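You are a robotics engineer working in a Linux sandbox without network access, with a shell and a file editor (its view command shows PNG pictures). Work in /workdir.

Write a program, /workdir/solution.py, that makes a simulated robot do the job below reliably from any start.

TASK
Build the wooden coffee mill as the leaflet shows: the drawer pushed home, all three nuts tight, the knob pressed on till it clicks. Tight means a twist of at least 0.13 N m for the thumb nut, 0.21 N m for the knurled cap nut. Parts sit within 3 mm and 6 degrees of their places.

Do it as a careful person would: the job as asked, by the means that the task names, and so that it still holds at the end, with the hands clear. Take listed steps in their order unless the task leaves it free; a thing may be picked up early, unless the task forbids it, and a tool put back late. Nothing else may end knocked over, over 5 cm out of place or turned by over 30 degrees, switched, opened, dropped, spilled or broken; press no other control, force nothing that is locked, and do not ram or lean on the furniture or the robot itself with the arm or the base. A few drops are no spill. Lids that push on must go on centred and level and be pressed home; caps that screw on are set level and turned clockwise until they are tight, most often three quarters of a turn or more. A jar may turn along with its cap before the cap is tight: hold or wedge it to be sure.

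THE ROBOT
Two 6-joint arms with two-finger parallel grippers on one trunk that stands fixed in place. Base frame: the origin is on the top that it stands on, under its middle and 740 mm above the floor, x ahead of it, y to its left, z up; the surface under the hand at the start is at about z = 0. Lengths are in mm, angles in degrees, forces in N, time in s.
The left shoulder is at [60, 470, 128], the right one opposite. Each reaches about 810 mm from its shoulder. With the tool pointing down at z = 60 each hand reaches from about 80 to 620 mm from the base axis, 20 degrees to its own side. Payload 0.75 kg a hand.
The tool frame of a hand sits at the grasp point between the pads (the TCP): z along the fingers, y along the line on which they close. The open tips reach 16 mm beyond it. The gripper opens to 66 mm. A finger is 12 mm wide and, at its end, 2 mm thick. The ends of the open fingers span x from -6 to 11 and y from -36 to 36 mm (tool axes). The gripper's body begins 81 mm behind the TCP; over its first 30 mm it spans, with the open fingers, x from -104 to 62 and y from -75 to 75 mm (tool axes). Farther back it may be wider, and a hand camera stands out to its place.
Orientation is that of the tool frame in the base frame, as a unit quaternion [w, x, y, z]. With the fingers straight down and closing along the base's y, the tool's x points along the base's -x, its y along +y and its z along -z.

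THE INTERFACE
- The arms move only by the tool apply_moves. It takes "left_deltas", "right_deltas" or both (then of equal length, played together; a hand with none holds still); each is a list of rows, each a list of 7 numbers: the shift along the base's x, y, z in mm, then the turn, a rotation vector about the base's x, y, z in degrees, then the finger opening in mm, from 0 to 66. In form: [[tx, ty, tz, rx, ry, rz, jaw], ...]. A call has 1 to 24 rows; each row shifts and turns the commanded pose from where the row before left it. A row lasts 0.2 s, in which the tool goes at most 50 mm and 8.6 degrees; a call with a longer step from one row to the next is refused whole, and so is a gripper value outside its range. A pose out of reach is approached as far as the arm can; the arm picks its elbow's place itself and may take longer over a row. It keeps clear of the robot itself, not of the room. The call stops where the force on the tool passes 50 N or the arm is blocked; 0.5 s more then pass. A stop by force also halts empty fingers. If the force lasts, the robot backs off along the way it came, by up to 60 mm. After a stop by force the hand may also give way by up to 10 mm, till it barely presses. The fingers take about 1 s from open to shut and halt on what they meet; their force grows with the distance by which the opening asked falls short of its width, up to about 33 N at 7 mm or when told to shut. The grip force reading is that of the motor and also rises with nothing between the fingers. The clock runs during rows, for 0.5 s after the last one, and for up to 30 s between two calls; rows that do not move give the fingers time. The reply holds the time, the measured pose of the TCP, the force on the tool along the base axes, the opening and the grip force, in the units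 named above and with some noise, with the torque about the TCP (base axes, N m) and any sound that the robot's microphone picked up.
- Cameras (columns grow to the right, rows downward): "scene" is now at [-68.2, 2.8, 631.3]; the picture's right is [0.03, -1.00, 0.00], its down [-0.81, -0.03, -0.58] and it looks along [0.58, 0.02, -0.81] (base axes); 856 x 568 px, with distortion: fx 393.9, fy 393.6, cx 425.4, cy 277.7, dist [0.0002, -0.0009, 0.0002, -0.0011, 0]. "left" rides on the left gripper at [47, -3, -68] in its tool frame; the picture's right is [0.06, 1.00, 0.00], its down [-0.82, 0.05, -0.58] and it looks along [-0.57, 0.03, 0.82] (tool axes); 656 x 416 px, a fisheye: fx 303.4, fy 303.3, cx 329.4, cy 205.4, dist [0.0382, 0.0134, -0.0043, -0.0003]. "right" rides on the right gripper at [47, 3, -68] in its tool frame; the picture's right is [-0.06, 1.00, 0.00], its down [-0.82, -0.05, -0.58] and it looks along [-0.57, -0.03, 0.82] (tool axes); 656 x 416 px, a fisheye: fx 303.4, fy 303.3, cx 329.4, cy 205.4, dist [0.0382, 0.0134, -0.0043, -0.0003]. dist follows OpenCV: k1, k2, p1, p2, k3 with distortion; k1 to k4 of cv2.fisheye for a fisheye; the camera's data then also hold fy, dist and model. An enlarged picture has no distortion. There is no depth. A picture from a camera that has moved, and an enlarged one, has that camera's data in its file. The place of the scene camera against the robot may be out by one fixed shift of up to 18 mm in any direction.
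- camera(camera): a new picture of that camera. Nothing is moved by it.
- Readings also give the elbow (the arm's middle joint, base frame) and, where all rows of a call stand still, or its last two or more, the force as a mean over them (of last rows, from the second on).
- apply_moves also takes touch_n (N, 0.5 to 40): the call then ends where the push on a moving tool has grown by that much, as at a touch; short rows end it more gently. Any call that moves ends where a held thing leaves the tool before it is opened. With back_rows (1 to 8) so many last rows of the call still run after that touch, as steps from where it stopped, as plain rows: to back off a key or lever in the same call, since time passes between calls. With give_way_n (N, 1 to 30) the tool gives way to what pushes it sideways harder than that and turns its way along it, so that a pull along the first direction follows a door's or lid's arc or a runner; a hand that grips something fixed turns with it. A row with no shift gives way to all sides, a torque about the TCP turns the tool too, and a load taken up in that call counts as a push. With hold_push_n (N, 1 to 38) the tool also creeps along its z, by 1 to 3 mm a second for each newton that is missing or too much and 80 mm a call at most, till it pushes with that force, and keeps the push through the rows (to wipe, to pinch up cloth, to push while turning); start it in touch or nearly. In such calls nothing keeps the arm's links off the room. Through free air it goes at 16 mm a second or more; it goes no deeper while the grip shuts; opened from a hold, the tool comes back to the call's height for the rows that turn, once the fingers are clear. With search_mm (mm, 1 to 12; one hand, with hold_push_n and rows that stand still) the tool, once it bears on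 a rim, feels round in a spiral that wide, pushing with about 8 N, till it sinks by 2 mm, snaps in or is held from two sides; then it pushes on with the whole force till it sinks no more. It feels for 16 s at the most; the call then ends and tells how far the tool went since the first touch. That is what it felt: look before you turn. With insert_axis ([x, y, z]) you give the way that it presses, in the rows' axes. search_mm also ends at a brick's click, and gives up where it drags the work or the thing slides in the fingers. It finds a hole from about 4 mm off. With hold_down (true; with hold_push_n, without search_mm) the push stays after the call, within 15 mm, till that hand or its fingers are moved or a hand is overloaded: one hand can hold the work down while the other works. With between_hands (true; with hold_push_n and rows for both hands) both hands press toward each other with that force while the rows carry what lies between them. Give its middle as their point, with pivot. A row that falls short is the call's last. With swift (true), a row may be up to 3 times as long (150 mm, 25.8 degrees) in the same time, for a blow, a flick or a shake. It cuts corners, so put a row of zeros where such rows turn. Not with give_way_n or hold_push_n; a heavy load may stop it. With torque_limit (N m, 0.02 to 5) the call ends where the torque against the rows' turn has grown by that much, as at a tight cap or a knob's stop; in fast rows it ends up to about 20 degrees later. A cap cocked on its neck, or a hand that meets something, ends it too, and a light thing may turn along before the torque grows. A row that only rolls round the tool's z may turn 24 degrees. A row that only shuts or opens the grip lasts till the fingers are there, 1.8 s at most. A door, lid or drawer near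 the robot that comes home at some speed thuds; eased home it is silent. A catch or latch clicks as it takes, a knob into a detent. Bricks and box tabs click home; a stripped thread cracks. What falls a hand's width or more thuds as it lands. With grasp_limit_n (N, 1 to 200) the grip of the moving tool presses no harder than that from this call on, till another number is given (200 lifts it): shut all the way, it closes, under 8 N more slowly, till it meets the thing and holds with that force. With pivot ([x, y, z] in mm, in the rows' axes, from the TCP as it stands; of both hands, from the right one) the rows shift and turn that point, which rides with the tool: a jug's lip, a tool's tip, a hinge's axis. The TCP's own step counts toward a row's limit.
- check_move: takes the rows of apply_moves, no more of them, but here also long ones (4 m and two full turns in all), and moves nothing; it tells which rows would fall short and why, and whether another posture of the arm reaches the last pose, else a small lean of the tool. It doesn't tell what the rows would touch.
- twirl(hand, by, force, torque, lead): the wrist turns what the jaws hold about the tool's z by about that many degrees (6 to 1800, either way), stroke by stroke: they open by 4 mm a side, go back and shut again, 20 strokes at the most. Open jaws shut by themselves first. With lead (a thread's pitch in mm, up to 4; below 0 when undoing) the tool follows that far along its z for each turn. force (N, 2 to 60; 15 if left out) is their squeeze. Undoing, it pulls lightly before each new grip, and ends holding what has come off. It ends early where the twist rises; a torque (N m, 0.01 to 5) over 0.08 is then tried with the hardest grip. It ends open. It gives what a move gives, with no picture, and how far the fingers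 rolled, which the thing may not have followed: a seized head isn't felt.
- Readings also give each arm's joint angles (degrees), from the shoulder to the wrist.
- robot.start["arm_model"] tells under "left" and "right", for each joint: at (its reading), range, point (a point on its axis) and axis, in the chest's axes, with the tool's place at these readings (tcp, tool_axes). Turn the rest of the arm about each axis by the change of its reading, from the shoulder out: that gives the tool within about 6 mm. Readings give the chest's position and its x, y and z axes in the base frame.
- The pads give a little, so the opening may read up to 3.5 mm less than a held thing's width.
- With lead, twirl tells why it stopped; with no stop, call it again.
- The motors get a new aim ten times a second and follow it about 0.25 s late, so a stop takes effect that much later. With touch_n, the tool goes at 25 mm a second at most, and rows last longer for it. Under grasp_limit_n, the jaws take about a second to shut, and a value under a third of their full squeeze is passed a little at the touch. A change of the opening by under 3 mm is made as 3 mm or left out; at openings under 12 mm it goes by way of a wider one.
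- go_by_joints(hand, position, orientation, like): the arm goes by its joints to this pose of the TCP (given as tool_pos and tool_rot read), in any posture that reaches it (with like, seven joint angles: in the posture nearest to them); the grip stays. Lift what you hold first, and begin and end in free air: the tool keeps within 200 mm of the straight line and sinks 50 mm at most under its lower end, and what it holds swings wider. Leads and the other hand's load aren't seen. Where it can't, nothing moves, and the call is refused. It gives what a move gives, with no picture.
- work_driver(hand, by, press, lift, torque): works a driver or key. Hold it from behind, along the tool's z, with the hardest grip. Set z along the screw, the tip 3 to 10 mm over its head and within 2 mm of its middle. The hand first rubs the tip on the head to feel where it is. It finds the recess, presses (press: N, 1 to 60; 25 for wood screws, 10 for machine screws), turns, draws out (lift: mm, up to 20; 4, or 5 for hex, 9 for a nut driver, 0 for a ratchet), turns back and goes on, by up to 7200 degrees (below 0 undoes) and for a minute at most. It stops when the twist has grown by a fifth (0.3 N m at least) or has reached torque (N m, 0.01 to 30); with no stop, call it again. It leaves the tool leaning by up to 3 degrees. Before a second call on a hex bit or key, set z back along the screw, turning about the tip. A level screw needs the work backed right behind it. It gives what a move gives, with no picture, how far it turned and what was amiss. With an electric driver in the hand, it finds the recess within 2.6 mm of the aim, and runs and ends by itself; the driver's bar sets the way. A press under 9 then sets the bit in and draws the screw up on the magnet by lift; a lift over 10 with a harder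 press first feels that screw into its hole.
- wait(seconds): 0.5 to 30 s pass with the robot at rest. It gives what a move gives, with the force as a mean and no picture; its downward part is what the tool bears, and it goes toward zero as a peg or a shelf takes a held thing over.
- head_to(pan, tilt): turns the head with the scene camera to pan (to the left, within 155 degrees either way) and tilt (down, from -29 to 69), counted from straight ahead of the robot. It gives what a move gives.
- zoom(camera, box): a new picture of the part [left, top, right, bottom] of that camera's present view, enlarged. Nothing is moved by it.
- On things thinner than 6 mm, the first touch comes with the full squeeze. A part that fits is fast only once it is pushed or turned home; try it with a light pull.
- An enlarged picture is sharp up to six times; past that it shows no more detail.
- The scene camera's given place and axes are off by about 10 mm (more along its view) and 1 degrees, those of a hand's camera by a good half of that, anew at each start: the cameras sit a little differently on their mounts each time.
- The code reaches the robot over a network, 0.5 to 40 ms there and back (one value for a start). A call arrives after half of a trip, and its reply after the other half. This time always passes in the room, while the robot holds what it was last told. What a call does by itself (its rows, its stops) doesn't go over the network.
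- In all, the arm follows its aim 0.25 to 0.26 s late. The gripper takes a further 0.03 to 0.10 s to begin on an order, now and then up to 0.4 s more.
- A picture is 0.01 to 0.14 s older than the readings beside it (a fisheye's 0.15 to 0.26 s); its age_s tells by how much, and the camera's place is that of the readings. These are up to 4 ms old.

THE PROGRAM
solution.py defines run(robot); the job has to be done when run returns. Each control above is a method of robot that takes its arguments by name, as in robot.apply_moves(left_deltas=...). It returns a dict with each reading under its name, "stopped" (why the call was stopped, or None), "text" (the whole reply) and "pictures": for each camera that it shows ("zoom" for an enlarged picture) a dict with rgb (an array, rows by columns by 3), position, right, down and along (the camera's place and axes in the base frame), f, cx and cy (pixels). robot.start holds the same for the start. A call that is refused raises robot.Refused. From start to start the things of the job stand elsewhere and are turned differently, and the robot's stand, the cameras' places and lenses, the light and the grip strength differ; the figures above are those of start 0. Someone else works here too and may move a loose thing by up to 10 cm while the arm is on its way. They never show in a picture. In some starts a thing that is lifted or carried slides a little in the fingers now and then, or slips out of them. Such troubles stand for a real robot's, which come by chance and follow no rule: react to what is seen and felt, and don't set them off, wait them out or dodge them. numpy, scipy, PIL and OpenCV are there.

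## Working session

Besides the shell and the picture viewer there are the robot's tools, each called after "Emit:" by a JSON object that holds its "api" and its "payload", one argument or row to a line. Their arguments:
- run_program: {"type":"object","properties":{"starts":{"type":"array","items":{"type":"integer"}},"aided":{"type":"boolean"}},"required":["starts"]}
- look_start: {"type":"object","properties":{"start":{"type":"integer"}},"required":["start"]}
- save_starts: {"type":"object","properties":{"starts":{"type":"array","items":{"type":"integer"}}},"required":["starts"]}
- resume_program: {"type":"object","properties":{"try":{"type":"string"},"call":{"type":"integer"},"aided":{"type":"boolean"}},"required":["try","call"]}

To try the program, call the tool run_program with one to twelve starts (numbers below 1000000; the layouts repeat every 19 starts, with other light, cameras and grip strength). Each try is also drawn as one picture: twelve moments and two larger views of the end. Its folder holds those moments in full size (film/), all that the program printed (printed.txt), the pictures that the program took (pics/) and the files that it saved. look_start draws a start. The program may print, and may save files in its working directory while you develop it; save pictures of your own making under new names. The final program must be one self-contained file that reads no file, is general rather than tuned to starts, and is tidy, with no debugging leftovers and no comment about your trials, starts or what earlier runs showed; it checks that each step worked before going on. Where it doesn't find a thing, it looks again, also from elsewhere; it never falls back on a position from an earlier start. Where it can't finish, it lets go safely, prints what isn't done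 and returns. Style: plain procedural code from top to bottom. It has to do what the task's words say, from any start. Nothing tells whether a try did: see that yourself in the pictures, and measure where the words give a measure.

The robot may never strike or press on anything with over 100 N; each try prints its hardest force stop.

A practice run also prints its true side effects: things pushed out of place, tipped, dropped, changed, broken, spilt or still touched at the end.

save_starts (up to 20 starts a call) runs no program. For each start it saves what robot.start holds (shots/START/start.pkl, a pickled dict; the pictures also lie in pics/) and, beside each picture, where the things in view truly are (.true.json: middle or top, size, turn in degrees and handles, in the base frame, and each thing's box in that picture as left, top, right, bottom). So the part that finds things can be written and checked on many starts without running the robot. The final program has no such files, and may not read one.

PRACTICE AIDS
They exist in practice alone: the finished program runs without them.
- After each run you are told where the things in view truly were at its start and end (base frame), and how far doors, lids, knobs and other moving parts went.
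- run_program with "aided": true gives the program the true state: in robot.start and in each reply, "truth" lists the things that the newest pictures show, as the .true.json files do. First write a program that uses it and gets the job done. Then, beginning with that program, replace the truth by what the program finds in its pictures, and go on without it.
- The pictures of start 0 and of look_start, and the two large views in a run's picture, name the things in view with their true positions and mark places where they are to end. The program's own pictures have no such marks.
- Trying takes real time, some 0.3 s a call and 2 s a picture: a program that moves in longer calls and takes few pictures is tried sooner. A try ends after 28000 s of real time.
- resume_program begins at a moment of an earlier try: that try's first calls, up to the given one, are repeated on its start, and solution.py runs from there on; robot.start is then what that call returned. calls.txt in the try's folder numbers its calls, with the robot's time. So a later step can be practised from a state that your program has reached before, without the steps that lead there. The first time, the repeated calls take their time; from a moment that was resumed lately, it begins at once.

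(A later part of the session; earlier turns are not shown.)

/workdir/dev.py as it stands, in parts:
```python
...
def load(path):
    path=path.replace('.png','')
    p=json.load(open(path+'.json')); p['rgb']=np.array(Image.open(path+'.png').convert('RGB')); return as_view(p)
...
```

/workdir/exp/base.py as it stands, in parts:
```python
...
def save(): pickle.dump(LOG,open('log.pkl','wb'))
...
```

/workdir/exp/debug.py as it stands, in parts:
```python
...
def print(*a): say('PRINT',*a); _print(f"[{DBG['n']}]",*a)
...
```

```bash
cd /workdir && cat src/i_pick.py src/j_seat.py
```

```text
# ---------------------------------------------------------------- taking things up and setting them down

FACETS = {'thumb nut': (0, 10, 20), 'cap nut': (0, 10, 20), 'wheel': (0, 12, 24)}  # yaws at which to seek the knurls
ENOUGH = 0.2  # the share of a thing's edges that must be found


def dots_of(name):
    return carry(place_of(name), all_dots(shape_of(name)))


def see_on_table(hand, name, within):
    """Looks at a thing near where it is believed to be, and corrects that belief."""
    view = hand_view(hand, dots_of(name), within * 0.7)
    at, share = fit_near(shape_of(name), spun(place_of(name), FACETS.get(things[name]['kind'], [0])), view, within,
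                         ON_TABLE, solids_around(name))
    if share < ENOUGH:
        raise Failed(f'the {name} is not where it was')
    note_place(name, at=at)


def see_in_hand(hand, name, view, within=5.0):
    at, share = fit_near(shape_of(name), [place_of(name)], view, within, (4, 4, 4, 4, 4, 4), solids_around(name))
    if share < ENOUGH:
        raise Failed(f'the {name} does not sit in the fingers as it should')
    note_place(name, held=(hand, inv(tool_now(hand)) @ at))


def alike(name, at, wanted):
    """The thing's pose with that turn about its axis, among those that make no difference, nearest to the wanted."""
    turn = yaw_of(inv(at) @ wanted)
    period = PERIOD.get(things[name]['kind'])
    return at @ flat(0, 0, 0, turn - wrap(turn, period) if period else turn)


def grasp(hand, name, grip, width):
    planned = place_of(name)

    def aim(back):
        return alike(name, place_of(name), planned) @ grip @ pose(-back * Z)

    park(other(hand))
    state['jaw'][hand] = wide_for(width)
    travel(hand, aim(HOVER))
    see_on_table(hand, name, 20)
    glide(hand, aim(22))
    see_on_table(hand, name, 5)
    creep(hand, aim(0), aim(0)[:3, 2])
    set_jaw(hand, 0)
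    if not width - 5 < reading(hand, 'finger_gap') < width + 3:
        raise Failed(f'the fingers did not shut on the {name}')
    note_place(name, held=(hand, inv(tool_now(hand)) @ place_of(name)))


def pick(hand, name, grip, width):
    grasp(hand, name, grip, width)
    rise(hand, 25)
    see_in_hand(hand, name, hand_view(hand, dots_of(name), 6))


def let_go(hand, name, width, **where):
    relax(hand)
    set_jaw(hand, loose_for(width))
    note_place(name, **where)


def tool_for(name, at):
    """The pose of the tool that has the held thing at this place."""
    return at @ inv(things[name]['held'][1])


def set_down(hand, name, width, at):
    travel(hand, lifted(tool_for(name, at), 25))
    creep(hand, tool_for(name, lifted(at, -2)), -Z, give=4.0)
    now = place_of(name)
    let_go(hand, name, width, at=nudge(at, gap(at, now) * [1, 1, 0, 0, 0, 1]))
    rise(hand, 40)


def slide_case(hand, grip, width, goal):
    """The case is too heavy to carry, so it is slid over the table."""
    grasp(hand, 'case', grip, width)
    level, lead = np.array([1, 1, 0, 0, 0, 1]), np.zeros(6)
    for _ in range(20):
        start = tool_now(hand)
        step = gap(start, tool_for('case', goal)) * level
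        if size(step[:3]) < 4 and abs(step[5]) < 3 or size(lead[:3]) > 70:
            break
        step /= max(1, size(step[:3]) / 25, abs(step[5]) / 15)
        glide(hand, nudge(start, step), 5.0)
        lead += step - gap(start, tool_now(hand)) * level
    at = place_of('case')
    let_go(hand, 'case', width, at=flat(*at[:2, 3], 0, yaw_of(at)))
    rise(hand, HOVER, -tool_now(hand)[:3, 2])
    see_on_table(hand, 'case', 15)
# ---------------------------------------------------------------- putting parts into the mill
# Each part's guide, its seat in the guide's frame, and the heights over the seat from which the hand looks.

CRANK_YAW = 60.0
SEATS = {
    'drawer': ('case', flat(0, -56, 12), ()),
    'shaft': ('case', flat(0, 0, 81, CRANK_YAW), (32, 14)),
    'ring': ('case', flat(0, 0, 88), (114, 18)),
    'hopper': ('case', flat(0, 0, 80), (122, 34)),
    'bridge': ('case', flat(0, 0, 136), (68, 39)),
    'thumb nut 1': ('case', flat(POSTS[0], 0, 146), (36, 17)),
    'thumb nut 2': ('case', flat(POSTS[1], 0, 146), (36, 17)),
    'collar': ('shaft', flat(0, 0, 65), (62,)),
    'wheel': ('shaft', flat(0, 0, 78), (52,)),
    'crank': ('shaft', flat(0, 0, 88), (46, 29)),
    'cap nut': ('shaft', flat(0, 0, 101.2), (36, 17)),
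    'knob': ('crank', flat(CRANK_ARM, 0, 9), (42, 23)),
}


def seat_of(name):
    guide, seat, _ = SEATS[name]
    return place_of(guide) @ seat


def in_case(at):
    return inv(place_of('case')) @ at


def see_mill(views, *but, within=8):
    """Corrects the belief of where the case stands, from its edges and those of the parts in it."""
    names = [name for name, thing in things.items() if 'seat' in thing and name in FIRM and name not in but]
    solids = SHAPES['case'] + [body for name in names for body in placed(shape_of(name), things[name]['seat'])]
    others = solids_around('case', *names) + [body for hand in HANDS if held_by(hand)
                                              for body in placed(shape_of(held_by(hand)), place_of(held_by(hand)))]
    at = place_of('case')
    at, share = fit_near(solids, [at], views[0], within, (8, 8, 2, 0.4, 0.4, 4), others)
    at, share = refine(solids, at, views, (2, 2, 2, 0.4, 0.4, 1), others, (0.8, 0.5, 0.4))
    if share < 0.12:
        raise Failed('the case is not where it was')
    note_place('case', at=at)


FIRM = ('drawer', 'hopper', 'bridge')


def see_seated(name, view, spread=(1, 1, 0.2, 0.5, 0.5, 6), within=2.0, yaws=(0,)):
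    others = solids_around(name) + [body for hand in HANDS if held_by(hand)
                                    for body in placed(shape_of(held_by(hand)), place_of(held_by(hand)))]
    at, share = fit_near(shape_of(name), spun(place_of(name), yaws), view, within, spread, others)
    if share > 0.12:
        note_place(name, seat=in_case(at))
    return share


def sight(hand, name):
    """Looks at the held part and at where it is to go."""
    guide = SEATS[name][0]
    points = dots_of(name)
    if guide != 'case':
        points = np.vstack([points, carry(seat_of(name), [[0, 0, -10], [0, 0, 20]])])
    close, whole = hand_view(hand, points, 10), hand_view(hand)
    see_in_hand(hand, name, close, 3)
    see_mill([whole, close])
    if guide != 'case':
        see_seated(guide, close)


def lower_onto(hand, name, planned, lowest=0.0):
    """Lines the held part up over its seat and lowers it. Returns how high over the seat it has got to."""
    def aim(height):
        return lifted(tool_for(name, alike(name, seat_of(name), planned)), height)

    heights = SEATS[name][2]
    travel(hand, aim(heights[0] + 3))
    for height in heights:
        creep(hand, aim(height), -Z, 4.0, 25.0)
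        sight(hand, name)
    creep(hand, aim(heights[-1] - 3), -Z, 2.0)
    settle(hand, aim(heights[-1] - 3))
    return lowest + creep(hand, aim(lowest), -Z, longest=6.0)


def height_of(name):
    """How high a part is over its seat."""
    return carry(inv(seat_of(name)), place_of(name)[:3, 3])[2]


def drawer_at(out, height=0.0):
    return seat_of('drawer') @ pose((0, -out, height))


def plan_for(name, at):
    """The best way to bring a part from this place into the mill."""
    if name == 'drawer':
        outward = -place_of('case')[:3, 1]
        return best_grip(name, at, drawer_at(32)[None], [0 * Z, 35 * outward, 70 * outward, 75 * outward + 25 * Z],
                         lambda grip: grip[1, 0] < 0)
    backs = [height * Z for height in np.linspace(3, SEATS[name][2][0] + 6, 4)]
    return best_grip(name, at, turned_ways(name, seat_of(name)), backs,
                     lambda grip: 'nut' not in name or grip[2, 2] < -0.999, carry(place_of('case'), 110 * Z))


def plan_relay(name, onward):
    """The best way to set a part down elsewhere. onward gives the cost of going on from a place."""
    at = place_of(name)
    spots, tight = free_spots(name)
    far = from_shoulders(spots)
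    giver = from_shoulders(at[:3, 3]).argmin()
    plans = [(np.inf,)]
    for taker in np.argsort(from_shoulders(seat_of(name)[:3, 3] if name == 'drawer' else state['work place'][:3, 3])):
        costs = (tight + np.linalg.norm(spots - at[:3, 3], axis=1) / 400 + beyond(far[giver], 480, 645)
                 + beyond(far[taker], 470, 555) + beyond(-far.min(0), -260, -180))
        for _ in range(3):
            spot = spots[costs.argmin()]
            if costs.min() >= min(plan[0] for plan in plans) - 2:
                break
            turns = (0,) if things[name]['kind'] not in PERIOD else range(0, PERIOD[things[name]['kind']], 60)
            goals = [turned_ways(name, flat(*spot, yaw_of(at) + turn)) for turn in turns]
            if tilt_of(at) > 20:
                goals += [nudge(at, [*(spot - at[:3, 3])[:2], 0, 0, 0, turn])[None] for turn in range(0, 360, 60)]
            for ways in goals:
                cost, *plan = best_grip(name, at, ways, [3 * Z, 30 * Z, 60 * Z])
                if cost + costs.min() < min(plan[0] for plan in plans):
                    plans.append((cost + costs.min() + onward(plan[-1]), *plan))
            costs[np.linalg.norm(spots - spot, axis=1) < 60] = np.inf
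    return min(plans, key=lambda plan: plan[0])


def take(name):
    """Takes a part up so that it can go into the mill, if need be by way of another place on the table."""
    plan = plan_for(name, place_of(name))
    if plan[0] > 8:
        cost, hand, grip, width, at = (*plan_relay(name, lambda at: plan_for(name, at)[0]), 0, 0, 0, 0)[:5]
        say('relay', name, plan[0], cost, hand, at)
        if cost + (10 if name == 'shaft' else 2) < plan[0]:
            pick(hand, name, grip, width)
            set_down(hand, name, width, at)
            plan = plan_for(name, place_of(name))
    if plan[0] == np.inf:
        raise Failed(f'no grip brings the {name} into the mill')
    cost, hand, grip, width, goal = plan
    say('=====', name, cost, hand, 'pitch', 180 - tilt_of(grip))
    pick(hand, name, grip, width)
    return hand, width, goal


def check_seated(hand, name):
    rise(hand, max(30, 205 + TIP[2] - tool_now(hand)[2, 3]))
    view = hand_view(hand, dots_of(name), 15)
    see_mill([hand_view(hand), view], name)
    say('share', see_seated(name, view, (3, 3, 3, 3, 3, 6), 5, FACETS.get(things[name]['kind'], (0,))), 'FINAL', name, gap(seat_of(name), alike(name, place_of(name), seat_of(name))))


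ENGAGED = {'shaft': 3, 'ring': 3, 'hopper': 8, 'bridge': 10, 'collar': 12, 'wheel': 4, 'crank': 5, 'knob': 11}


def slide_on(name):
    hand, width, goal = take(name)
    for _ in range(3):
        lower_onto(hand, name, goal)
        sight(hand, name)
        say('rel', gap(seat_of(name), alike(name, place_of(name), seat_of(name))))
        if height_of(name) < ENGAGED[name]:
            break
        checkpoint('perched')
        rise(hand, 12)
    else:
        raise Failed(f'the {name} does not go on')
    let_go(hand, name, width, seat=in_case(alike(name, seat_of(name), place_of(name))))
    check_seated(hand, name)


def fingertips(hand, point, backs, pitches=PITCHES):
    """The easiest pose with the shut fingertips at this point, coming in through these shifts, and its cost."""
    poses = np.array([pointing(point, yaw, pitch) @ pose(-TIP) for yaw in ROUND for pitch in pitches])
    costs = mill_effort(hand, np.stack([pose(back) @ poses for back in backs], 1), 0.0)
    return costs.min(), hand, poses[costs.argmin()]


def drawer_out():
    return -carry(inv(seat_of('drawer')), place_of('drawer')[:3, 3])[1]


def put_drawer():
    hand, width, _ = take('drawer')
    travel(hand, tool_for('drawer', drawer_at(112, 22)))
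    for _ in range(3):
        sight(hand, 'drawer')
        glide(hand, tool_for('drawer', drawer_at(102, 6)), 5.0)
        sight(hand, 'drawer')
        inward = place_of('case')[:3, 1]
        settle(hand, tool_for('drawer', drawer_at(96, 4.5)), Z, 1.2)
        creep(hand, tool_for('drawer', drawer_at(95.5, -1.5)), -Z, give=4.0)
        creep(hand, tool_for('drawer', drawer_at(80, -1)), inward, 3.0, 6.0, 5.0)
        sight(hand, 'drawer')
        if drawer_out() < 89:
            break
        glide(hand, tool_for('drawer', drawer_at(108, 3)), 5.0)
    else:
        raise Failed('the drawer does not go into its opening')
    creep(hand, tool_for('drawer', drawer_at(32)), inward, 3.0)
    sight(hand, 'drawer')
    let_go(hand, 'drawer', width, seat=in_case(drawer_at(drawer_out())))
    rise(hand, 40)


def push_drawer():
    inward, out = place_of('case')[:3, 1], drawer_out()
    knob = carry(drawer_at(out), (0, -38, 16))
    cost, hand, T = min((fingertips(hand, knob, [0 * Z, 30 * Z, -5 * inward]) for hand in HANDS), key=lambda plan: plan[0])
    park(other(hand))
    state['jaw'][hand] = 0
    travel(hand, lifted(T, 30))
    creep(hand, T, -Z)
    creep(hand, pose((out + 10) * inward) @ T, inward, longest=6.0)
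    glide(hand, pose(-25 * inward) @ tool_now(hand))
    note_place('drawer', seat=SEATS['drawer'][1])
    state['jaw'][hand] = 66
    rise(hand, 60)
    view = hand_view(hand)
    see_mill([view], 'drawer', within=25)
    say('share', see_seated('drawer', view, (1, 10, 1, 1, 1, 1), 10), 'FINAL drawer', drawer_out())
```

```bash
cd /workdir && cat src/k_nuts.py src/l_place.py exp/debug.py exp/e19.py exp/e2[1-5].py build.sh
```

```text
# ---------------------------------------------------------------- the nuts

STROKE = 163.0  # the wrist rolls from this far one way to this far the other
THREAD = 1.2
NUT_OPENING = 35.0
TWIST = {'thumb nut': 0.33, 'cap nut': 0.42}  # what the wrist should read; its friction is part of that


def roll_to(hand, angle, **options):
    return roll(hand, angle - angles_now(hand)[5], **options)


def twist_of(hand):
    return -np.array(reading(hand, 'ft_torque')) @ tool_now(hand)[:3, 2]


def see_nut(hand, name):
    close = hand_view(hand, dots_of(name), 25)
    see_mill([hand_view(hand), close])
    share = see_seated(name, close, (0.7, 0.7, 2, 1, 1, 20), 3, FACETS[things[name]['kind']])
    say('nut', share, gap(seat_of(name), place_of(name)), [(t['name'], t['yaw']) for t in DBG['truth'].values() if t['name'] in ('mill case', 'mill crank', 'burr shaft', 'knurled cap nut')])


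def centre_on(hand, name, within, pad=0.0):
    """Sets the open fingers round the nut, with its axis this far along their pads."""
    T = pointing(place_of(name)[:3, 3] * [1, 1, 0] + (seat_of(name)[2, 3] + 4 + TIP[2]) * Z,
                 bearing(-tool_now(hand)[:3, 0])) @ pose(-pad * X)
    miss = gap(T, tool_now(hand))
    say('off', miss)
    if size(miss[:2]) > within or not -2.5 < miss[2] < 2.5 + 0.7 * height_of(name):
        settle(hand, T, within=1.0)
        relax(hand)
        say('off', gap(T, tool_now(hand)))


def start_nut(name):
    hand, width, _ = take(name)
    goal = min(turned_ways(name, seat_of(name)), key=lambda at: abs(angles_for(hand, tool_for(name, at))[5] + 150))
    lower_onto(hand, name, goal, 2.0)
    sight(hand, name)
    say('rel', gap(seat_of(name), alike(name, place_of(name), seat_of(name))))
    return hand, width


def run_down(hand, name, width, strokes=12):
    for _ in range(strokes):
        before, height = angles_now(hand)[5], height_of(name)
        stopped = roll_to(hand, STROKE, torque_limit=0.1)['stopped']
        set_jaw(hand, width + 11)
        note_place(name, seat=in_case(lifted(seat_of(name), max(0, height - THREAD * (angles_now(hand)[5] - before) / 360))))
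        roll_to(hand, -STROKE)
        see_nut(hand, name)
        if stopped:
            return
        centre_on(hand, name, 2.0)
        set_jaw(hand, 0, grasp_limit_n=15)


def tighten(hand, name, width):
    for _ in range(4):
        centre_on(hand, name, 1.2, 2.0)
        set_jaw(hand, 0, grasp_limit_n=200)
        firm, twists = reading(hand, 'finger_gap'), [0.0]
        while len(twists) < 10 and twists[-1] < TWIST[things[name]['kind']] and reading(hand, 'finger_gap') > firm - 2:
            roll(hand, 8, 4.1)
            twists.append(twist_of(hand))
        say('twists', np.array(twists))
        roll(hand, -3)
        set_jaw(hand, width + 11)
        roll_to(hand, -STROKE)
        see_nut(hand, name)
        if twists[-1] >= TWIST[things[name]['kind']]:
            return


def reach_nut(hand, name, wrist):
    """Brings the open fingers down round a nut on its thread, with the wrist rolled this far."""
    def aim(height):
        at = place_of(name)[:3, 3]
        return pointing(at + (height + 4 + TIP[2]) * Z, bearing(at - state['shoulder'][hand]) - wrist)

    state['jaw'][hand] = NUT_OPENING
    travel(hand, aim(30))
    see_nut(hand, name)
    creep(hand, aim(0), -Z, 2.0)
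    centre_on(hand, name, 1.5)


def bar_crank(hand):
    """Sets the shut fingers in the crank's way, so that the shaft can't turn along with the cap nut."""
    case, hub = place_of('case'), carry(seat_of('crank'), 5 * Z)
    sides = [side for side in ROUND if abs(wrap(side - yaw_of(place_of('crank')))) > 30]
    poses = np.array([pointing(hub + 70 * heading(side), side + 180, pitch) @ flat(0, 0, 0, wrist) @ pose(-TIP)
                      for side in sides for pitch in (55, 62, 70, 78) for wrist in ROUND])
    swept = [lathe([(0, 25), (32, 25), (70, 85), (112, 108), (112, 220), (0, 220)], pose(hub), spacing=8)]
    costs = poor_sight(hand, poses @ pose(-50 * Z), carry(case, 110 * Z))
    poses, costs = poses[np.isfinite(costs)], costs[np.isfinite(costs)]
    costs += mill_effort(hand, np.stack([poses, poses @ pose(-50 * Z)], 1), 0.0)
    poses, costs = poses[np.isfinite(costs)], costs[np.isfinite(costs)]
    costs += beyond(-clearance(hand_solids(0), poses, swept), -22, -12)
    if not np.isfinite(costs).any():
        raise Failed('the other hand does not reach the crank')
    T = in_case(poses[costs.argmin()])
    say('bar', costs.min(), angles_for(hand, case @ T), 180 - tilt_of(case @ T))
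    travel(hand, case @ T @ pose(-50 * Z))
    see_mill([hand_view(hand)], within=15)
    set_jaw(hand, 0)
    T = place_of('case') @ T
    creep(hand, T, T[:3, 2], 2.0, 25.0)
    note_place('case', at=case)


def see_crank():
    """Finds which way the crank points."""
    for hand in lookouts(seat_of('crank')[:3, 3]):
        view = hand_view(hand)
        see_mill([view], within=20)
        poses = [seat_of('crank') @ flat(0, 0, 0, yaw) for yaw in range(0, 360, 3)]
        at, share = fit_among(SHAPES['crank'], poses, view, 2.0, (0.5, 0.5, 0.5, 0.7, 0.7, 6), solids_around('crank'))
        say('crank', share, yaw_of(at), DBG['truth']['mill crank']['yaw'])
        if share > 0.15:
            return note_place('crank', seat=in_case(at))
    raise Failed('the crank is not where it was')


def turn_crank(yaw, within):
    """Turns the shaft by the tight cap nut till the crank points this way in the case's frame."""
    hand = nearer_hand(seat_of('crank')[:3, 3])
    for _ in range(4):
        see_crank()
        turn = wrap(yaw_of(things['crank']['seat']) - yaw)
        if abs(turn) < within:
            return
        reach_nut(hand, 'cap nut', -turn / 2)
        set_jaw(hand, 0, grasp_limit_n=15)
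        roll(hand, turn, 6.0)
        set_jaw(hand, NUT_OPENING, grasp_limit_n=200)
        for name in ('crank', 'knob'):
            if 'seat' in things[name]:
                note_place(name, seat=flat(0, 0, 0, -turn) @ things[name]['seat'])
        rise(hand, 30)
    raise Failed('the crank does not turn')


def corner_toward(hand):
    """The way, in the case's frame, to that corner of its base which is nearest to the hand's shoulder."""
    toward = bearing(carry(inv(place_of('case')), state['shoulder'][hand]))
    return toward - wrap(toward - 45, 90)
# ---------------------------------------------------------------- the whole job

def place_case():
    """Slides the case to where the arms can work on it, after moving the parts that are in the way."""
    for goal, blockers in work_places():
        state['work place'] = goal
        for name in blockers:
            cost, *plan = plan_relay(name, lambda at: 0)
            say('aside', name, cost, plan)
            if cost < np.inf:
                pick(plan[0], name, *plan[1:3])
                set_down(plan[0], name, *plan[2:])
        if size(gap(place_of('case'), goal)) < 1:
            return
        cost, *plan = best_grip('case', place_of('case'), goal[None], [0 * Z, 25 * Z])
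        say('slide', goal[:2, 3], yaw_of(goal), cost, plan[:1])
        if cost < np.inf:
            return slide_case(*plan)
import pickle,time,copy
from PIL import Image
np.set_printoptions(precision=2,suppress=True,linewidth=200)
DBG=dict(n=0,views=[],t0=time.time(),calls=[],truth={})
LOG=open('log.txt','w')
def say(*a): _print(f"[{DBG['n']}]",*a,file=LOG,flush=True)
_print=print
def print(*a): say('PRINT',*a); _print(f"[{DBG['n']}]",*a)
_ask=ask
def ask(control,**k):
    t=time.time(); r=_ask(control,**k); DBG['n']+=1; DBG.setdefault('times',[]).append((DBG['n'],control,time.time()-t,r.get('clock')))
    for t in r.get('truth',[]) if isinstance(r.get('truth'),list) else []: DBG['truth'][t['name']]=t
    DBG['calls'].append((DBG['n'],control,k,{a:b for a,b in r.items() if a not in('pictures','text','truth')}))
    if 'left_tool_pos' in r and control!='camera': DBG['lastmove']=DBG['n']-DBG.get('skew',0)
    if r['stopped']: say('STOPPED',control,r['stopped'])
    extra=[l for l in r['text'].split('\n') if l.split(':')[0] not in robot_keys()]
    if extra and control not in('zoom','camera'): say('TEXT',' | '.join(extra)[:400])
    return r
def robot_keys(): return {'clock','chest position','chest axes','head pan, tilt',''}|{f'{h}_{k}' for h in HANDS for k in('tool_pos','tool_rot','ft_force','ft_torque','finger_gap','grip_force','joint angles','elbow','mean force')}|{f"{h} joints allow a turn about the tool's z of" for h in HANDS}
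_hand_view=hand_view
def hand_view(hand,*a,**k):
    v=_hand_view(hand,*a,**k); v['n']=DBG['n']; v['hand']=hand
    DBG['views'].append(dict({k:v[k] for k in('at','f','centre','fisheye','n','hand')},jpg=cv2.imencode('.png',v['rgb'])[1],q=angles_now(hand),tool=tool_now(hand),gap=reading(hand,'finger_gap'),things=copy.deepcopy(things),fits=[]))
    return v
_fit_near=fit_near
def fit_near(solids,T,view,*a,**k):
    t=time.time(); r=_fit_near(solids,T,view,*a,**k); T=T[0]; kind=next((n for n,s in SHAPES.items() if s is solids),'mix')
    say('fit',kind,'share %.2f'%r[1],'moved',gap(T,r[0]),'%.1fs'%(time.time()-t))
    if DBG['views'] and view.get('n')==DBG['views'][-1]['n']: DBG['views'][-1]['fits'].append((kind,r[0],r[1],T))
    return r
def dump():
    pickle.dump(dict(views=DBG['views'],calls=DBG['calls'],times=DBG.get('times'),things=things,state={k:v for k,v in state.items() if k not in('robot','reading','lens','scene')}),open('log.pkl','wb'))
    print('real time',round(time.time()-DBG['t0']),{c:(sum(t[1]==c for t in DBG['times']),round(sum(t[2] for t in DBG['times'] if t[1]==c))) for c in {t[1] for t in DBG.get('times',[])}},'began',time.strftime('%X',time.gmtime(DBG['t0'])))
TRUE={'mill case':'case','burr shaft':'shaft','ring burr':'ring','mill hopper':'hopper','bearing bridge':'bridge','nylon collar':'collar','notched wheel':'wheel','mill crank':'crank','mill drawer':'drawer','thumb nut':'thumb nut','knurled cap nut':'cap nut','crank knob':'knob','shaft block':'block','leaflet':'leaflet'}
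def from_truth(truth):
    z0=next(t['foot_top_z'][0] for t in truth if t['name']=='mill case'); out={}
    for t in truth:
        kind=TRUE[t['name']]; name=kind
        if kind=='thumb nut': name='thumb nut 2' if 'thumb nut 1' in out else 'thumb nut 1'
        d=all_dots(SHAPES[kind]); mid=(d.min(0)+d.max(0))/2
        T=flat(*(np.array(t['centre'])-[0,0,z0]),t['yaw'])
        if kind in('thumb nut','cap nut'): T=T@flat(0,0,0,12)
        if kind=='wheel': T=T@flat(0,0,0,-4)
        if kind=='knob': T=T@pose(turn=(0,-82,0))
        if kind=='block' and t['tilt']==90: T=T@pose(turn=(90,0,0))
        out[name]=dict(kind=kind,at=T@pose(-mid))
    return out
def begin(robot):
    state.update(robot=robot,reading=robot.start); learn_arms(robot.start)
    things.update(from_truth(robot.start['truth']))
    for hand in HANDS: calibrate_mount(hand,robot.start['pictures'][hand]); say(hand,'mount',state['mount'][hand][:3,3])
    for hand in HANDS: relax(hand)
def checkpoint(tag=''):
    pickle.dump(dict(things=things,state={k:v for k,v in state.items() if k not in('robot','reading')}),open(f'cp{DBG["n"]}.pkl','wb')); say('CHECKPOINT',tag,'resume at',DBG.get('lastmove'),round(state['reading']['clock'],1))
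def restore(robot,run,n,call=None):
    import glob
    d=pickle.load(open(f'/workdir/runs/{run}/cp{n}.pkl','rb')); things.update(d['things']); state.update(d['state'],robot=robot,reading=robot.start); DBG['n']=call or n; state.setdefault('slack',{h:np.zeros(6) for h in HANDS})
_play=play
def play(hand,rows,**k):
    a=tool_now(hand); r=_play(hand,rows,**k)
    if DBG.get('verbose',True): say('  move',hand,len(rows),'cmd',np.sum(rows,0)[:3],'got',gap(a,tool_now(hand))[:3],'at',tool_now(hand)[:3,3],'F',np.array(reading(hand,'ft_force')),'gap',reading(hand,'finger_gap'),k or '')
    return r
_roll=roll
def roll(hand,angle,*a,**k):
    v=DBG.get('verbose',True); DBG['verbose']=False; r=_roll(hand,angle,*a,**k); DBG['verbose']=v
    say('  roll',round(angle),'q',angles_now(hand),'at',tool_now(hand)[:3,3],'F',reading(hand,'ft_force'),'T',reading(hand,'ft_torque'),reading(hand,'finger_gap'),reading(hand,'grip_force')); return r
def truth_find(name):
    T=from_truth(list(DBG['truth'].values())) if 'nut' not in name or 'cap' in name else None
    r=ask('camera',camera='scene'); T=from_truth(r['truth']+([] if any(t['name']=='mill case' for t in r['truth']) else [DBG['truth']['mill case']]))
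    c=[t['at'] for t in T.values() if t['kind']==things[name]['kind']]
    if c: note_place(name,at=min(c,key=lambda at:size(at[:3,3]-place_of(name)[:3,3]))); say('truth_find',name,place_of(name)[:3,3])
def again(f,*a):
    for k in range(3):
        try: return f(*a)
        except Failed as e:
            say('FAILED',e)
            if 'is not where' not in str(e) or 'case' in str(e): raise
            for h in HANDS: park(h)
            truth_find(str(e)[4:].split(' is not')[0])
def run(robot):
  try:
    begin(robot); learn_table()
    for hand in HANDS: park(hand)
    for hand in HANDS:
        calibrate_arm(hand,6); say(hand,state['offsets'],place_of('case')[:3,3],yaw_of(place_of('case')))
    checkpoint('calibrated')
    again(place_case); checkpoint('slid')
    again(put_drawer); push_drawer(); checkpoint('drawer')
    for name in ('shaft','ring','hopper','bridge','collar','wheel','crank'):
        again(slide_on,name); checkpoint(name)
  finally: checkpoint(); dump()
def run(robot):
  try:
    restore(robot,'022_start10',370,368)
    for name in ('thumb nut 2','cap nut'):
        hand,width=again(start_nut,name); checkpoint('on stud')
        run_down(hand,name,width,10 if 'thumb' in name else 3); checkpoint('down')
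        if 'thumb' in name: tighten(hand,name,width); rise(hand,60)
  finally: checkpoint(); dump()
def run(robot):
  try:
    restore(robot,'025_start10',479,477)
    hand,width,name='right',23.5,'cap nut'
    bar_crank('left'); checkpoint('barred')
    run_down(hand,name,width,12); checkpoint('down')
    tighten(hand,name,width); checkpoint('tight')
    rise('left',40,-tool_now('left')[:3,2]); state['jaw']['left']=66; park('left')
    rise(hand,60); checkpoint('capped')
    hand,width,goal=again(take,'knob'); checkpoint('knob held')
    lower_onto(hand,'knob',goal); sight(hand,'knob')
    say('rel', gap(seat_of('knob'), alike('knob', place_of('knob'), seat_of('knob'))))
  finally: checkpoint(); dump()
def tr(*names): return [(t['name'],t['centre'],t['yaw'],t.get('tilt')) for t in DBG['truth'].values() if t['name'] in names]
def run(robot):
  try:
    restore(robot,'026_start10',559,559)
    turn_crank(corner_toward('right'),10); checkpoint('turned')
    hand,width,goal=again(take,'knob'); checkpoint('knob held')
    lower_onto(hand,'knob',goal); sight(hand,'knob')
    say('rel', gap(seat_of('knob'), alike('knob', place_of('knob'), seat_of('knob'))),tr('crank knob','mill crank')); checkpoint('on pin')
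    h=height_of('knob')
    let_go(hand,'knob',width,seat=in_case(lifted(seat_of('knob'),h)))
    rise(hand,40,-tool_now(hand)[:3,2]); hand_view(hand); say(tr('crank knob','mill crank'))
    cost,hand,T=fingertips(hand,carry(place_of('knob'),41*Z),[0*Z,25*Z],(0,))
    travel(hand,lifted(T,25)); v=hand_view(hand,dots_of('knob'),20); see_mill([hand_view(hand),v]); see_seated('crank',v); see_seated('knob',v,(2,2,4,2,2,6),4)
    say('rel', gap(seat_of('knob'), alike('knob', place_of('knob'), seat_of('knob'))),tr('crank knob','mill crank')); checkpoint('above')
  finally: checkpoint(); dump()
def tr(*names): return [(t['name'],t['centre'],t['yaw'],t.get('tilt')) for t in DBG['truth'].values() if t['name'] in names]
def run(robot):
  try:
    restore(robot,'027_start10',612,610); hand='right'
    T=pointing(carry(seat_of('knob'),38.2*Z)*0.5+carry(place_of('knob'),35*Z)*0.5,bearing(-tool_now(hand)[:3,0]))@pose(-TIP)
    set_jaw(hand,0)
    creep(hand,lifted(T,5),-Z,2); settle(hand,lifted(T,5))
    creep(hand,lifted(T,-5),-Z,give=3.0)
    q0=angles_now(hand); T0=tool_now(hand); say('contact',gap(T,T0),q0)
    for f in (4,8,12,16,20,24,28,32,36,0):
        r=bear_down(hand,q0,f); hand_view(hand)
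        say('f',f,'dq',angles_now(hand)-q0,'dT',gap(T0,tool_now(hand)),reading(hand,'ft_force'),reading(hand,'ft_torque'),tr('crank knob','mill case'))
    rise(hand,30)
  finally: checkpoint(); dump()
def run(robot):
    begin(robot)
    for hand in HANDS: park(hand)
    ask('head_to',pan=0,tilt=64)
    r=ask('camera',camera='scene'); out=dict(whole=r['pictures']['scene'],zooms=[],pans=[])
    for j in range(4):
        for i in range(4):
            b=[max(0,i*214-6),max(0,j*142-4),min(856,i*214+220),min(568,j*142+146)]
            out['zooms'].append(ask('zoom',camera='scene',box=b)['pictures']['zoom'])
    for pan in (-140,-70,70,140):
        ask('head_to',pan=pan,tilt=55); out['pans'].append(ask('camera',camera='scene')['pictures']['scene'])
    for p in [out['whole']]+out['zooms']+out['pans']: p['rgb']=cv2.imencode('.png',np.asarray(p['rgb']))[1]
    out['truth']=r['truth']; pickle.dump(out,open('scene.pkl','wb'))
    ask('head_to',pan=0,tilt=-29)
#!/bin/bash
# build.sh [extra files] : library + experiment -> solution.py
cd /workdir
python3 - "$@" <<'P'
import sys,glob
fs=[f for f in sorted(glob.glob('src/*.py'))]
open('solution.py','w').write('\n\n\n'.join(open(f).read().strip('\n') for f in fs+sys.argv[1:])+'\n')
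P
python3 -c "import ast;ast.parse(open('/workdir/solution.py').read())" && wc -l solution.py
```

```bash
cd /workdir && cat dev.py sim.py sc.py ed.py lv.py an22.py an23.py an24.py an18.py; ls runs | tail -30
```

```text
import json,pickle,glob,sys,time
from PIL import Image
for f in sorted(glob.glob('/workdir/src/*.py')): exec(compile(open(f).read(),f,'exec'))
np.set_printoptions(precision=2,suppress=True,linewidth=200)
def load(path):
    path=path.replace('.png','')
    p=json.load(open(path+'.json')); p['rgb']=np.array(Image.open(path+'.png').convert('RGB')); return as_view(p)
def rp(run,n):
    return load(glob.glob(f'/workdir/runs/{run:03d}_*/pics/{n:03d}_*.png')[0])
def draw(view,items,others=(),gamma=0.6,k=1,crop=False):
    im=(255*(view['rgb']/255.)**gamma).astype(np.uint8)
    im=cv2.resize(im,None,fx=k,fy=k,interpolation=cv2.INTER_CUBIC); allp=[]
    for j,(solids,T) in enumerate(items):
        oth=list(others)+[s for i,(ss,TT) in enumerate(items) if i!=j for s in placed(ss,TT)]
        P,Tn=visible_edges(solids,T,view,oth)
        for u in (project(view,carry(T,P))+.5)*k-.5:
            cv2.circle(im,(int(u[0]*16),int(u[1]*16)),14,[(255,0,255),(0,255,255),(255,0,0),(0,255,0)][j%4],-1,cv2.LINE_AA,4); allp.append(u)
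    if crop and allp:
        a=np.maximum(np.min(allp,0)-25,0).astype(int);b=(np.max(allp,0)+25).astype(int); im=im[a[1]:b[1],a[0]:b[0]]
    return im
def tile(ims,out='m.png',cols=3,w=640):
    ims=[cv2.resize(i,None,fx=w/max(i.shape[:2]),fy=w/max(i.shape[:2]),interpolation=cv2.INTER_AREA if max(i.shape[:2])>w else cv2.INTER_CUBIC) for i in ims]
    H=max(i.shape[0] for i in ims); rows=(len(ims)+cols-1)//cols
    M=np.zeros((H*rows,w*cols,3),np.uint8)
    for n,i in enumerate(ims): M[(n//cols)*H:(n//cols)*H+i.shape[0],(n%cols)*w:(n%cols)*w+i.shape[1]]=i[:,:w]
    Image.fromarray(M).save(out)
def shift_search(solids,T,view,mm,blur_mm=0.6,others=(),top=4):
    P,Tn=visible_edges(solids,T,view,others)
    sc=pixels_per_mm(view,carry(T,P.mean(0))); st=max(1,len(P)//250); px,nm=edge_pixels(view,T,P[::st],Tn[::st])
    g=np.arange(-mm,mm+.01,blur_mm*1.5)*sc
    G=np.stack(np.meshgrid(g,g),-1)
    s=agreement(view,px[None,None]+G[:,:,None],nm,blur_mm*sc).mean(-1)
    pk=np.argwhere(s==ndimage.maximum_filter(s,5)); pk=pk[np.argsort(-s[tuple(pk.T)])][:top]
    c=carry(T,P.mean(0)); out=[]
    for i,j in pk:
        a=view['at']; d=carry(inv(a),c); d2=d+np.r_[G[i,j]/view['f']*d[2],0]
        w=np.cross(unit(d),unit(d2)); out.append(a@pose(turn=np.degrees(w))@inv(a)@T)
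    return out
def locate(solids,T,view,mm=25,blur=0.8,spread=(20,20,20,4,4,4)):
    r=[(*refine(solids,c,[view],spread,reaches=(5,3,2,1.2,.7,.4)),0) for c in shift_search(solids,T,view,mm,blur)]
    return max(r,key=lambda x:x[1])
def fitshape(make,par,free,obs,reaches=(2,1.2,.8,.5,.4,.3),sig=3.):
    """obs: list of [views,T]; joint fit of shape and poses"""
    par=dict(par); p0=dict(par); n=len(free)
    for reach in reaches:
      for it in range(2):
        base=make(par); pert=[make(dict(par,**{k:par[k]+1e-3})) for k in free]
        H=np.zeros((n+6*len(obs),)*2); g=np.zeros(len(H)); data=[]
        for o,(views,T) in enumerate(obs):
          for v in views:
            eye=carry(inv(T),v['at'][:3,3]); Cn,P,Tn,sh=edge_points(base,eye)
            k=sh&in_frame(v,project(v,carry(T,P)))&~hidden(base,Cn,eye)
            px,nm=edge_pixels(v,T,P[k],Tn[k]); sc=pixels_per_mm(v,carry(T,P[k].mean(0)))
            m,w=nearest_edges(v,px,nm,reach*sc); J=np.zeros((k.sum(),len(H)))
            for i,s in enumerate(pert):
                Q=edge_points(s,eye)[1]
                if len(Q)==len(P): J[:,i]=np.clip(((project(v,carry(T,Q[k]))-px)*nm).sum(1)/1e-3,-2*sc,2*sc)
            for i,s in enumerate(np.eye(6)): J[:,n+6*o+i]=((project(v,carry(nudge(T,.01*s),P[k]))-px)*nm).sum(1)/.01
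            data.append((J,m,w,np.full(len(m),max(reach*sc,3)/3)))
        J,m,w,wd=[np.concatenate(x) for x in zip(*data)]
        pr=np.r_[np.full(n,1/sig**2),np.tile([.01,.01,.01,.05,.05,.05],len(obs))]; x=np.zeros(len(H))
        for _ in range(4):
            t=w/(1+((m-J@x)/wd)**2)**2/(2*wd)**2; H=(J.T*t)@J+np.diag(pr)
            x=np.linalg.solve(H,(J.T*t)@m+pr*np.r_[[p0[k]-par[k] for k in free],np.zeros(6*len(obs))])
        for i,k in enumerate(free): par[k]+=x[i]
        for o in range(len(obs)): obs[o][1]=nudge(obs[o][1],x[n+6*o:n+6*o+6])
    sd=np.sqrt(np.diag(np.linalg.inv(H)))
    print(' '.join(f'{k}={par[k]:.2f}({sd[i]:.2f})' for i,k in enumerate(free)))
    return par
def rundir(run):
    r,_,s=str(run).partition('_'); return glob.glob(f'/workdir/runs/{int(r):03d}_start{s or "*"}')[0]
def logof(run): return pickle.load(open(rundir(run)+'/log.pkl','rb'))
def zooms(run): return sorted(glob.glob(f'/workdir/runs/{run:03d}_*/pics/*_zoom.png'),key=lambda s:int(s.split('/')[-1].split('_')[0]))
def logview(v):
    rgb=cv2.imdecode(v['jpg'],cv2.IMREAD_UNCHANGED)
    return dict(v,rgb=rgb,tone=np.sqrt(rgb.astype(np.float32)+4),layers={},screens=placed(pair(SCREENS,v['gap']),v['tool']))
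exec(open('/workdir/dev.py').read())
import copy
_d=open('/workdir/exp/debug.py').read()
exec(_d[_d.index('TRUE='):_d.index('def begin')])
def setup(s):
    S=pickle.load(open(f'/workdir/shots/{s}/start.pkl','rb')); things.clear(); state.clear(); state['reading']=S; learn_arms(S)
    T=json.load(open(f'/workdir/shots/{s}/pics/000_scene.true.json'))['things']
    for h in HANDS:
        for t in json.load(open(f'/workdir/shots/{s}/pics/000_{h}.true.json'))['things']:
            if not any(u['centre']==t['centre'] for u in T): T.append(t)
    things.update(from_truth(T)); return S
from sim import *
def scene(run):
    d=pickle.load(open(f'/workdir/runs/{run}/scene.pkl','rb'))
    for p in [d['whole']]+d['zooms']+d['pans']: p['rgb']=cv2.imdecode(p['rgb'],1)
    return d
def fake_zoom(d,box):
    W=as_view(d['whole']); k=min(856/(box[2]-box[0]),568/(box[3]-box[1]))
    w,h=int((box[2]-box[0])*k),int((box[3]-box[1])*k)
    p=dict(d['whole'],f=W['f']*k,cx=(W['centre'][0]-box[0]+.5)*k-.5,cy=(W['centre'][1]-box[1]+.5)*k-.5,rgb=np.zeros((h,w,3),np.uint8))
    v=as_view(p); pts=v['at'][:3,3]+500*rays_through(v,np.stack(np.meshgrid(np.arange(w),np.arange(h)),-1))
    for z in d['zooms']:
        if 'v' not in z: z['v']=as_view(z); z['v'].pop('tone')
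        c=project(z['v'],pts[::8,::8])
        if in_frame(z['v'],c,-10).any():
            u=project(z['v'],pts); m=in_frame(z['v'],u,1); p['rgb'][m]=sample(z['rgb'],u[m])
    return p
def sub(path, old, new, cnt=1):
    path='/workdir/'+path; s=open(path).read(); assert old in s,(path,old); open(path,'w').write(s.replace(old,new,cnt))
def redef(path, name, new):
    import re
    path='/workdir/'+path; s=open(path).read(); a=s.index(f'def {name}('); m=re.search(r'\n\n\n(?=\S)',s[a:]); b=a+m.start() if m else len(s.rstrip('\n'))
    open(path,'w').write(s[:a]+new.strip('\n')+s[b:] if new else s[:a]+s[b+3:])
# lv.py run n1 n2 ... : draws logged views with their fits
exec(open('dev.py').read())
run=sys.argv[1]; ns=[int(a) for a in sys.argv[2:] if a.isdigit()]; raw='raw' in sys.argv
L=logof(run); ims=[]
for v in L['views']:
    if v['n'] in ns:
        V=logview(v); items=[] if raw else [(SHAPES.get(k,SHAPES['case']),T) for k,T,s,T0 in v['fits']]
        im=draw(V,items,k=max(1,900/V['rgb'].shape[1])); cv2.putText(im,str(v['n']),(5,25),0,.8,(255,255,0),2); ims.append(im)
c=1 if len(ims)==1 else 2 if len(ims)<=6 else 3
tile(ims,cols=c,w=1000 if c==1 else 800 if c==2 else 600)
from sc import *
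import sim
sim.DBG=DBG={}; ims=[]
for s in map(int,sys.argv[1:]):
    d=scene(f'029_start{s}'); setup(s); TR=copy.deepcopy(things); things.clear(); learn_table()
    sim.tool_now=lambda h: pointing(state['shoulder'][h]*[1,1,0]+[260,0,230],0,10)
    W=dict(as_view(d['whole']),camera='scene'); sim.ask=lambda c,camera,box: dict(pictures=dict(zoom=fake_zoom(d,box)))
    t=time.time(); at,sc=fit_leaflet(W); print('START',s,'leaflet %.2f'%sc,gap(at,TR['leaflet']['at'])[[0,1,5]] if 'leaflet' in TR else '','%.0fs'%(time.time()-t),[round(float(fit_leaflet(as_view(p))[1]),2) for p in d['pans']] if s in(0,8) else '')
    if sc>.55: things['leaflet']=dict(kind='leaflet',at=at)
    for kind in list(TINTS)[:8]+list(TINTS)[7:]:
        t=time.time(); out=[]; fits=[]
        for i,spot in enumerate(likely_spots(W,kind)):
            at,sh=fit_at(W,kind,spot,None,(30,30,30,3,3,20) if kind=='case' else ON_TABLE); fits.append((sh,at))
            mid=all_dots(SHAPES[kind]).mean(0); tr=min((v['at'] for v in TR.values() if v['kind']==kind),key=lambda T:size(carry(T,mid)-carry(at,mid)))
            e=size(carry(tr,mid)-carry(at,mid)); tl=tilt_of(inv(tr)@at); yw=abs(wrap(yaw_of(inv(tr)@at),{'case':180,'shaft':1}.get(kind,PERIOD.get(kind,1))))
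            if e>7 and kind!='case' and (sh>.22 or i==0): ims.append(cv2.putText(cv2.resize(draw(zoom_in(W,carry(at,all_dots(SHAPES[kind])),30),[(SHAPES[kind],at)],solids_around()+ROBOT),(260,260),interpolation=cv2.INTER_AREA),f'{s} {kind} #{i} {sh:.2f}',(3,15),0,.55,(255,255,0),2))
            out.append(f"{'OK' if e<(45 if kind=="case" else 7) else "x%d"%min(e,99)}{'(tilt %d yaw %d)'%(tl,yw) if e<15 and max(tl,yw)>10 else ''} {DBG['scores'][i]*100:.0f}/{sh*100:.0f}")
        print('  ',kind,', '.join(out),'%.0fs'%(time.time()-t),end=' |')
        if fits:
            sh,at=max(fits,key=lambda f:f[0])
            if kind=='case':
                K=TR['case']['at']@flat(0,0,0,180*round(yaw_of(inv(TR['case']['at'])@at)/180))@inv(at); W['at']=K@W['at']; at=K@at
                if 'leaflet' in things: things['leaflet']['at']=fit_leaflet(W)[0]
            if sh>.2: things[kind+(' 2' if kind in things else '')]=dict(kind=kind,at=at)
    print()
pickle.dump(ims,open(f'ims{sys.argv[1]}.pkl','wb'))
from sc import *
import sim
sim.DBG=DBG={}; ims=[]
for s in map(int,sys.argv[1:]):
    d=scene(f'029_start{s}'); setup(s); TR=copy.deepcopy(things)
    sim.tool_now=lambda h: pointing(state['shoulder'][h]*[1,1,0]+[260,0,230],0,10)
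    W=dict(as_view(d['whole']),camera='scene'); sim.ask=lambda c,camera,box: dict(pictures=dict(zoom=fake_zoom(d,box)))
    at,sh=fit_near(SHAPES['case'],[place_of('case')],zoom_in(W,dots_of('case'),50),50,(30,30,30,3,3,5)); W['at']=place_of('case')@inv(at)@W['at']
    learn_table()
    for n in ('block','ring','shaft','cap nut','knob','crank'): things.pop(n)
    im=W['rgb'].copy(); im[~free_pixels(W)]=im[~free_pixels(W)]//2+np.array([0,0,100],np.uint8)
    for k,c in (('block',(255,255,0)),('cap nut',(255,0,255)),('crank',(0,255,0)),('knob',(255,0,0))):
        for i,p in enumerate(likely_spots(W,k)): cv2.circle(im,tuple(project(W,p).astype(int)),12-2*i,c,1)
    ims.append(im)
tile(ims,cols=2,w=856)
from sc import *
import sim
acc=[]
for s in range(19):
    S=setup(s)
    if 'leaflet' not in things: continue
    W=dict(as_view(S['pictures']['scene']),camera='scene')
    if not in_frame(W,project(W,dots_of('leaflet'))).all(): continue
    at,sh=fit_near(SHAPES['case'],[place_of('case')],W,50,(30,30,30,3,3,5)); W['at']=place_of('case')@inv(at)@W['at']
    T=place_of('leaflet')@SHAPES['leaflet'][0]['at']; g=np.stack(np.meshgrid(np.arange(-240,240,1.)+.5,np.arange(330,-30,-1.)-.5),-1)
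    acc.append(sample(W['tone'].mean(2),project(W,carry(T,np.dstack([g,0*g[...,0]])))))
d=scene('029_start5'); setup(5); W=dict(as_view(d['whole']),camera='scene'); sim.ask=lambda c,camera,box: dict(pictures=dict(zoom=fake_zoom(d,box)))
at,sh=fit_near(SHAPES['case'],[place_of('case')],zoom_in(W,dots_of('case'),50),50,(30,30,30,3,3,5)); W['at']=place_of('case')@inv(at)@W['at']
T=place_of('leaflet')@SHAPES['leaflet'][0]['at']; v=zoom_in(W,dots_of('leaflet'),40)
im=sample(v['tone'].mean(2),project(v,carry(T,np.dstack([g,0*g[...,0]]))))
Image.fromarray((im**2).clip(0,255).astype(np.uint8)).resize((960,720)).save('m.png'); np.save('leaf.npy',im)
exec(open('sim.py').read())
def say(*a): pass
for s in map(int,sys.argv[1:]):
    setup(s); learn_table(); t=time.time(); out=[]
    for goal,bl in work_places():
        state['work place']=goal
        for n in bl:
            p=plan_relay(n,lambda at:0); out.append(f'aside {n} {p[0]:.1f}')
            if p[0]<np.inf: note_place(n,at=p[-1])
        c=best_grip('case',place_of('case'),goal[None],[0*Z,25*Z]); out.append(f'slide {goal[:2,3].round()} {yaw_of(goal):.0f} {c[0]:.1f}')
        if c[0]<np.inf: note_place('case',at=goal); break
    for n in SEATS:
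        if n not in things: things[n]=dict(kind=n.rstrip(' 12'))
        else:
            p=plan_for(n,place_of(n)); o=f'{n} {p[0]:.1f}'
            if p[0]>8:
                r=plan_relay(n,lambda at:plan_for(n,at)[0]); o+=f' R{r[0]:.1f}'
            out.append(o)
        note_place(n,seat=in_case(seat_of(n)))
    print(s,'%.0fs'%(time.time()-t),' | '.join(out),flush=True)
015_start2
016_start2
017_start2
018_start2
019_start2
020_start2
020_start3
020_start4
022_start10
022_start16
022_start17
022_start3
022_start5
022_start7
023_start2
024_start2
025_start10
026_start10
027_start10
028_start10
029_start0
029_start1
029_start2
029_start3
029_start4
029_start5
029_start6
029_start7
029_start8
029_start9
```

View /workdir/start0/pics/000_scene.png

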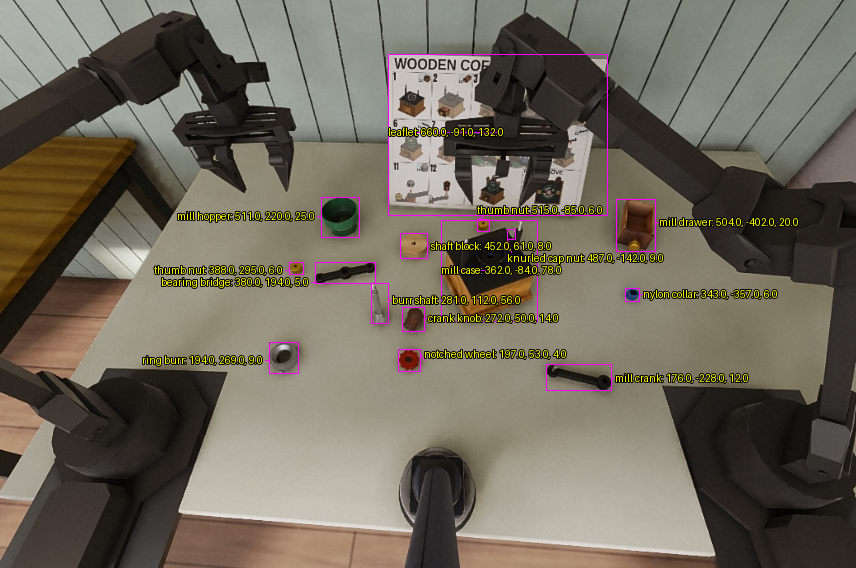

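```bash
cd /workdir && cat > an25.py <<'E'
import numpy as np,cv2
from PIL import Image
im=np.load('leaf.npy')  # u=-240..240, v=330..-30
print(im.shape)
# cells of 15 mm: u -210..210 (28), v 292..-8 (20)
c=im[38:338,30:450]
white=cv2.GaussianBlur(cv2.dilate(c,np.ones((41,41))),(0,0),20)
d=np.clip(1-c/white,0,1)
g=cv2.resize(d,(28,20),interpolation=cv2.INTER_AREA)
g=np.clip(np.round((g-np.percentile(g,10))/(np.percentile(g,99)-np.percentile(g,10))*9),0,9).astype(int)
print('\n'.join(''.join(map(str,r)) for r in g))
Image.fromarray(np.hstack([cv2.resize((c**2).clip(0,255).astype(np.uint8),(840,600)),cv2.resize((255-g*28).astype(np.uint8),(840,600),interpolation=cv2.INTER_NEAREST)])).save('m.png')
E
python3 an25.py
```

```text
(360, 480)
2545445443345554246330000000
1222233221231122221222100021
2000342001530002220023300052
0010000100000100011200014300
0286200443000310034421048800
0799501554002551145543048720
0688403853002431255455354551
1012011111120111333334432221
3000221001530004420015410021
0032000100000000000000001200
0043000241010420003810004200
0355200454023210030300015410
0343100443025453145421024310
1011111010113223122343112100
4000333001600000400111113000
0000000000000046200003889300
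0021000170000078500003979300
0021010050000399800003979400
1134321220000398600002787300
2343123111111113111111121111
```

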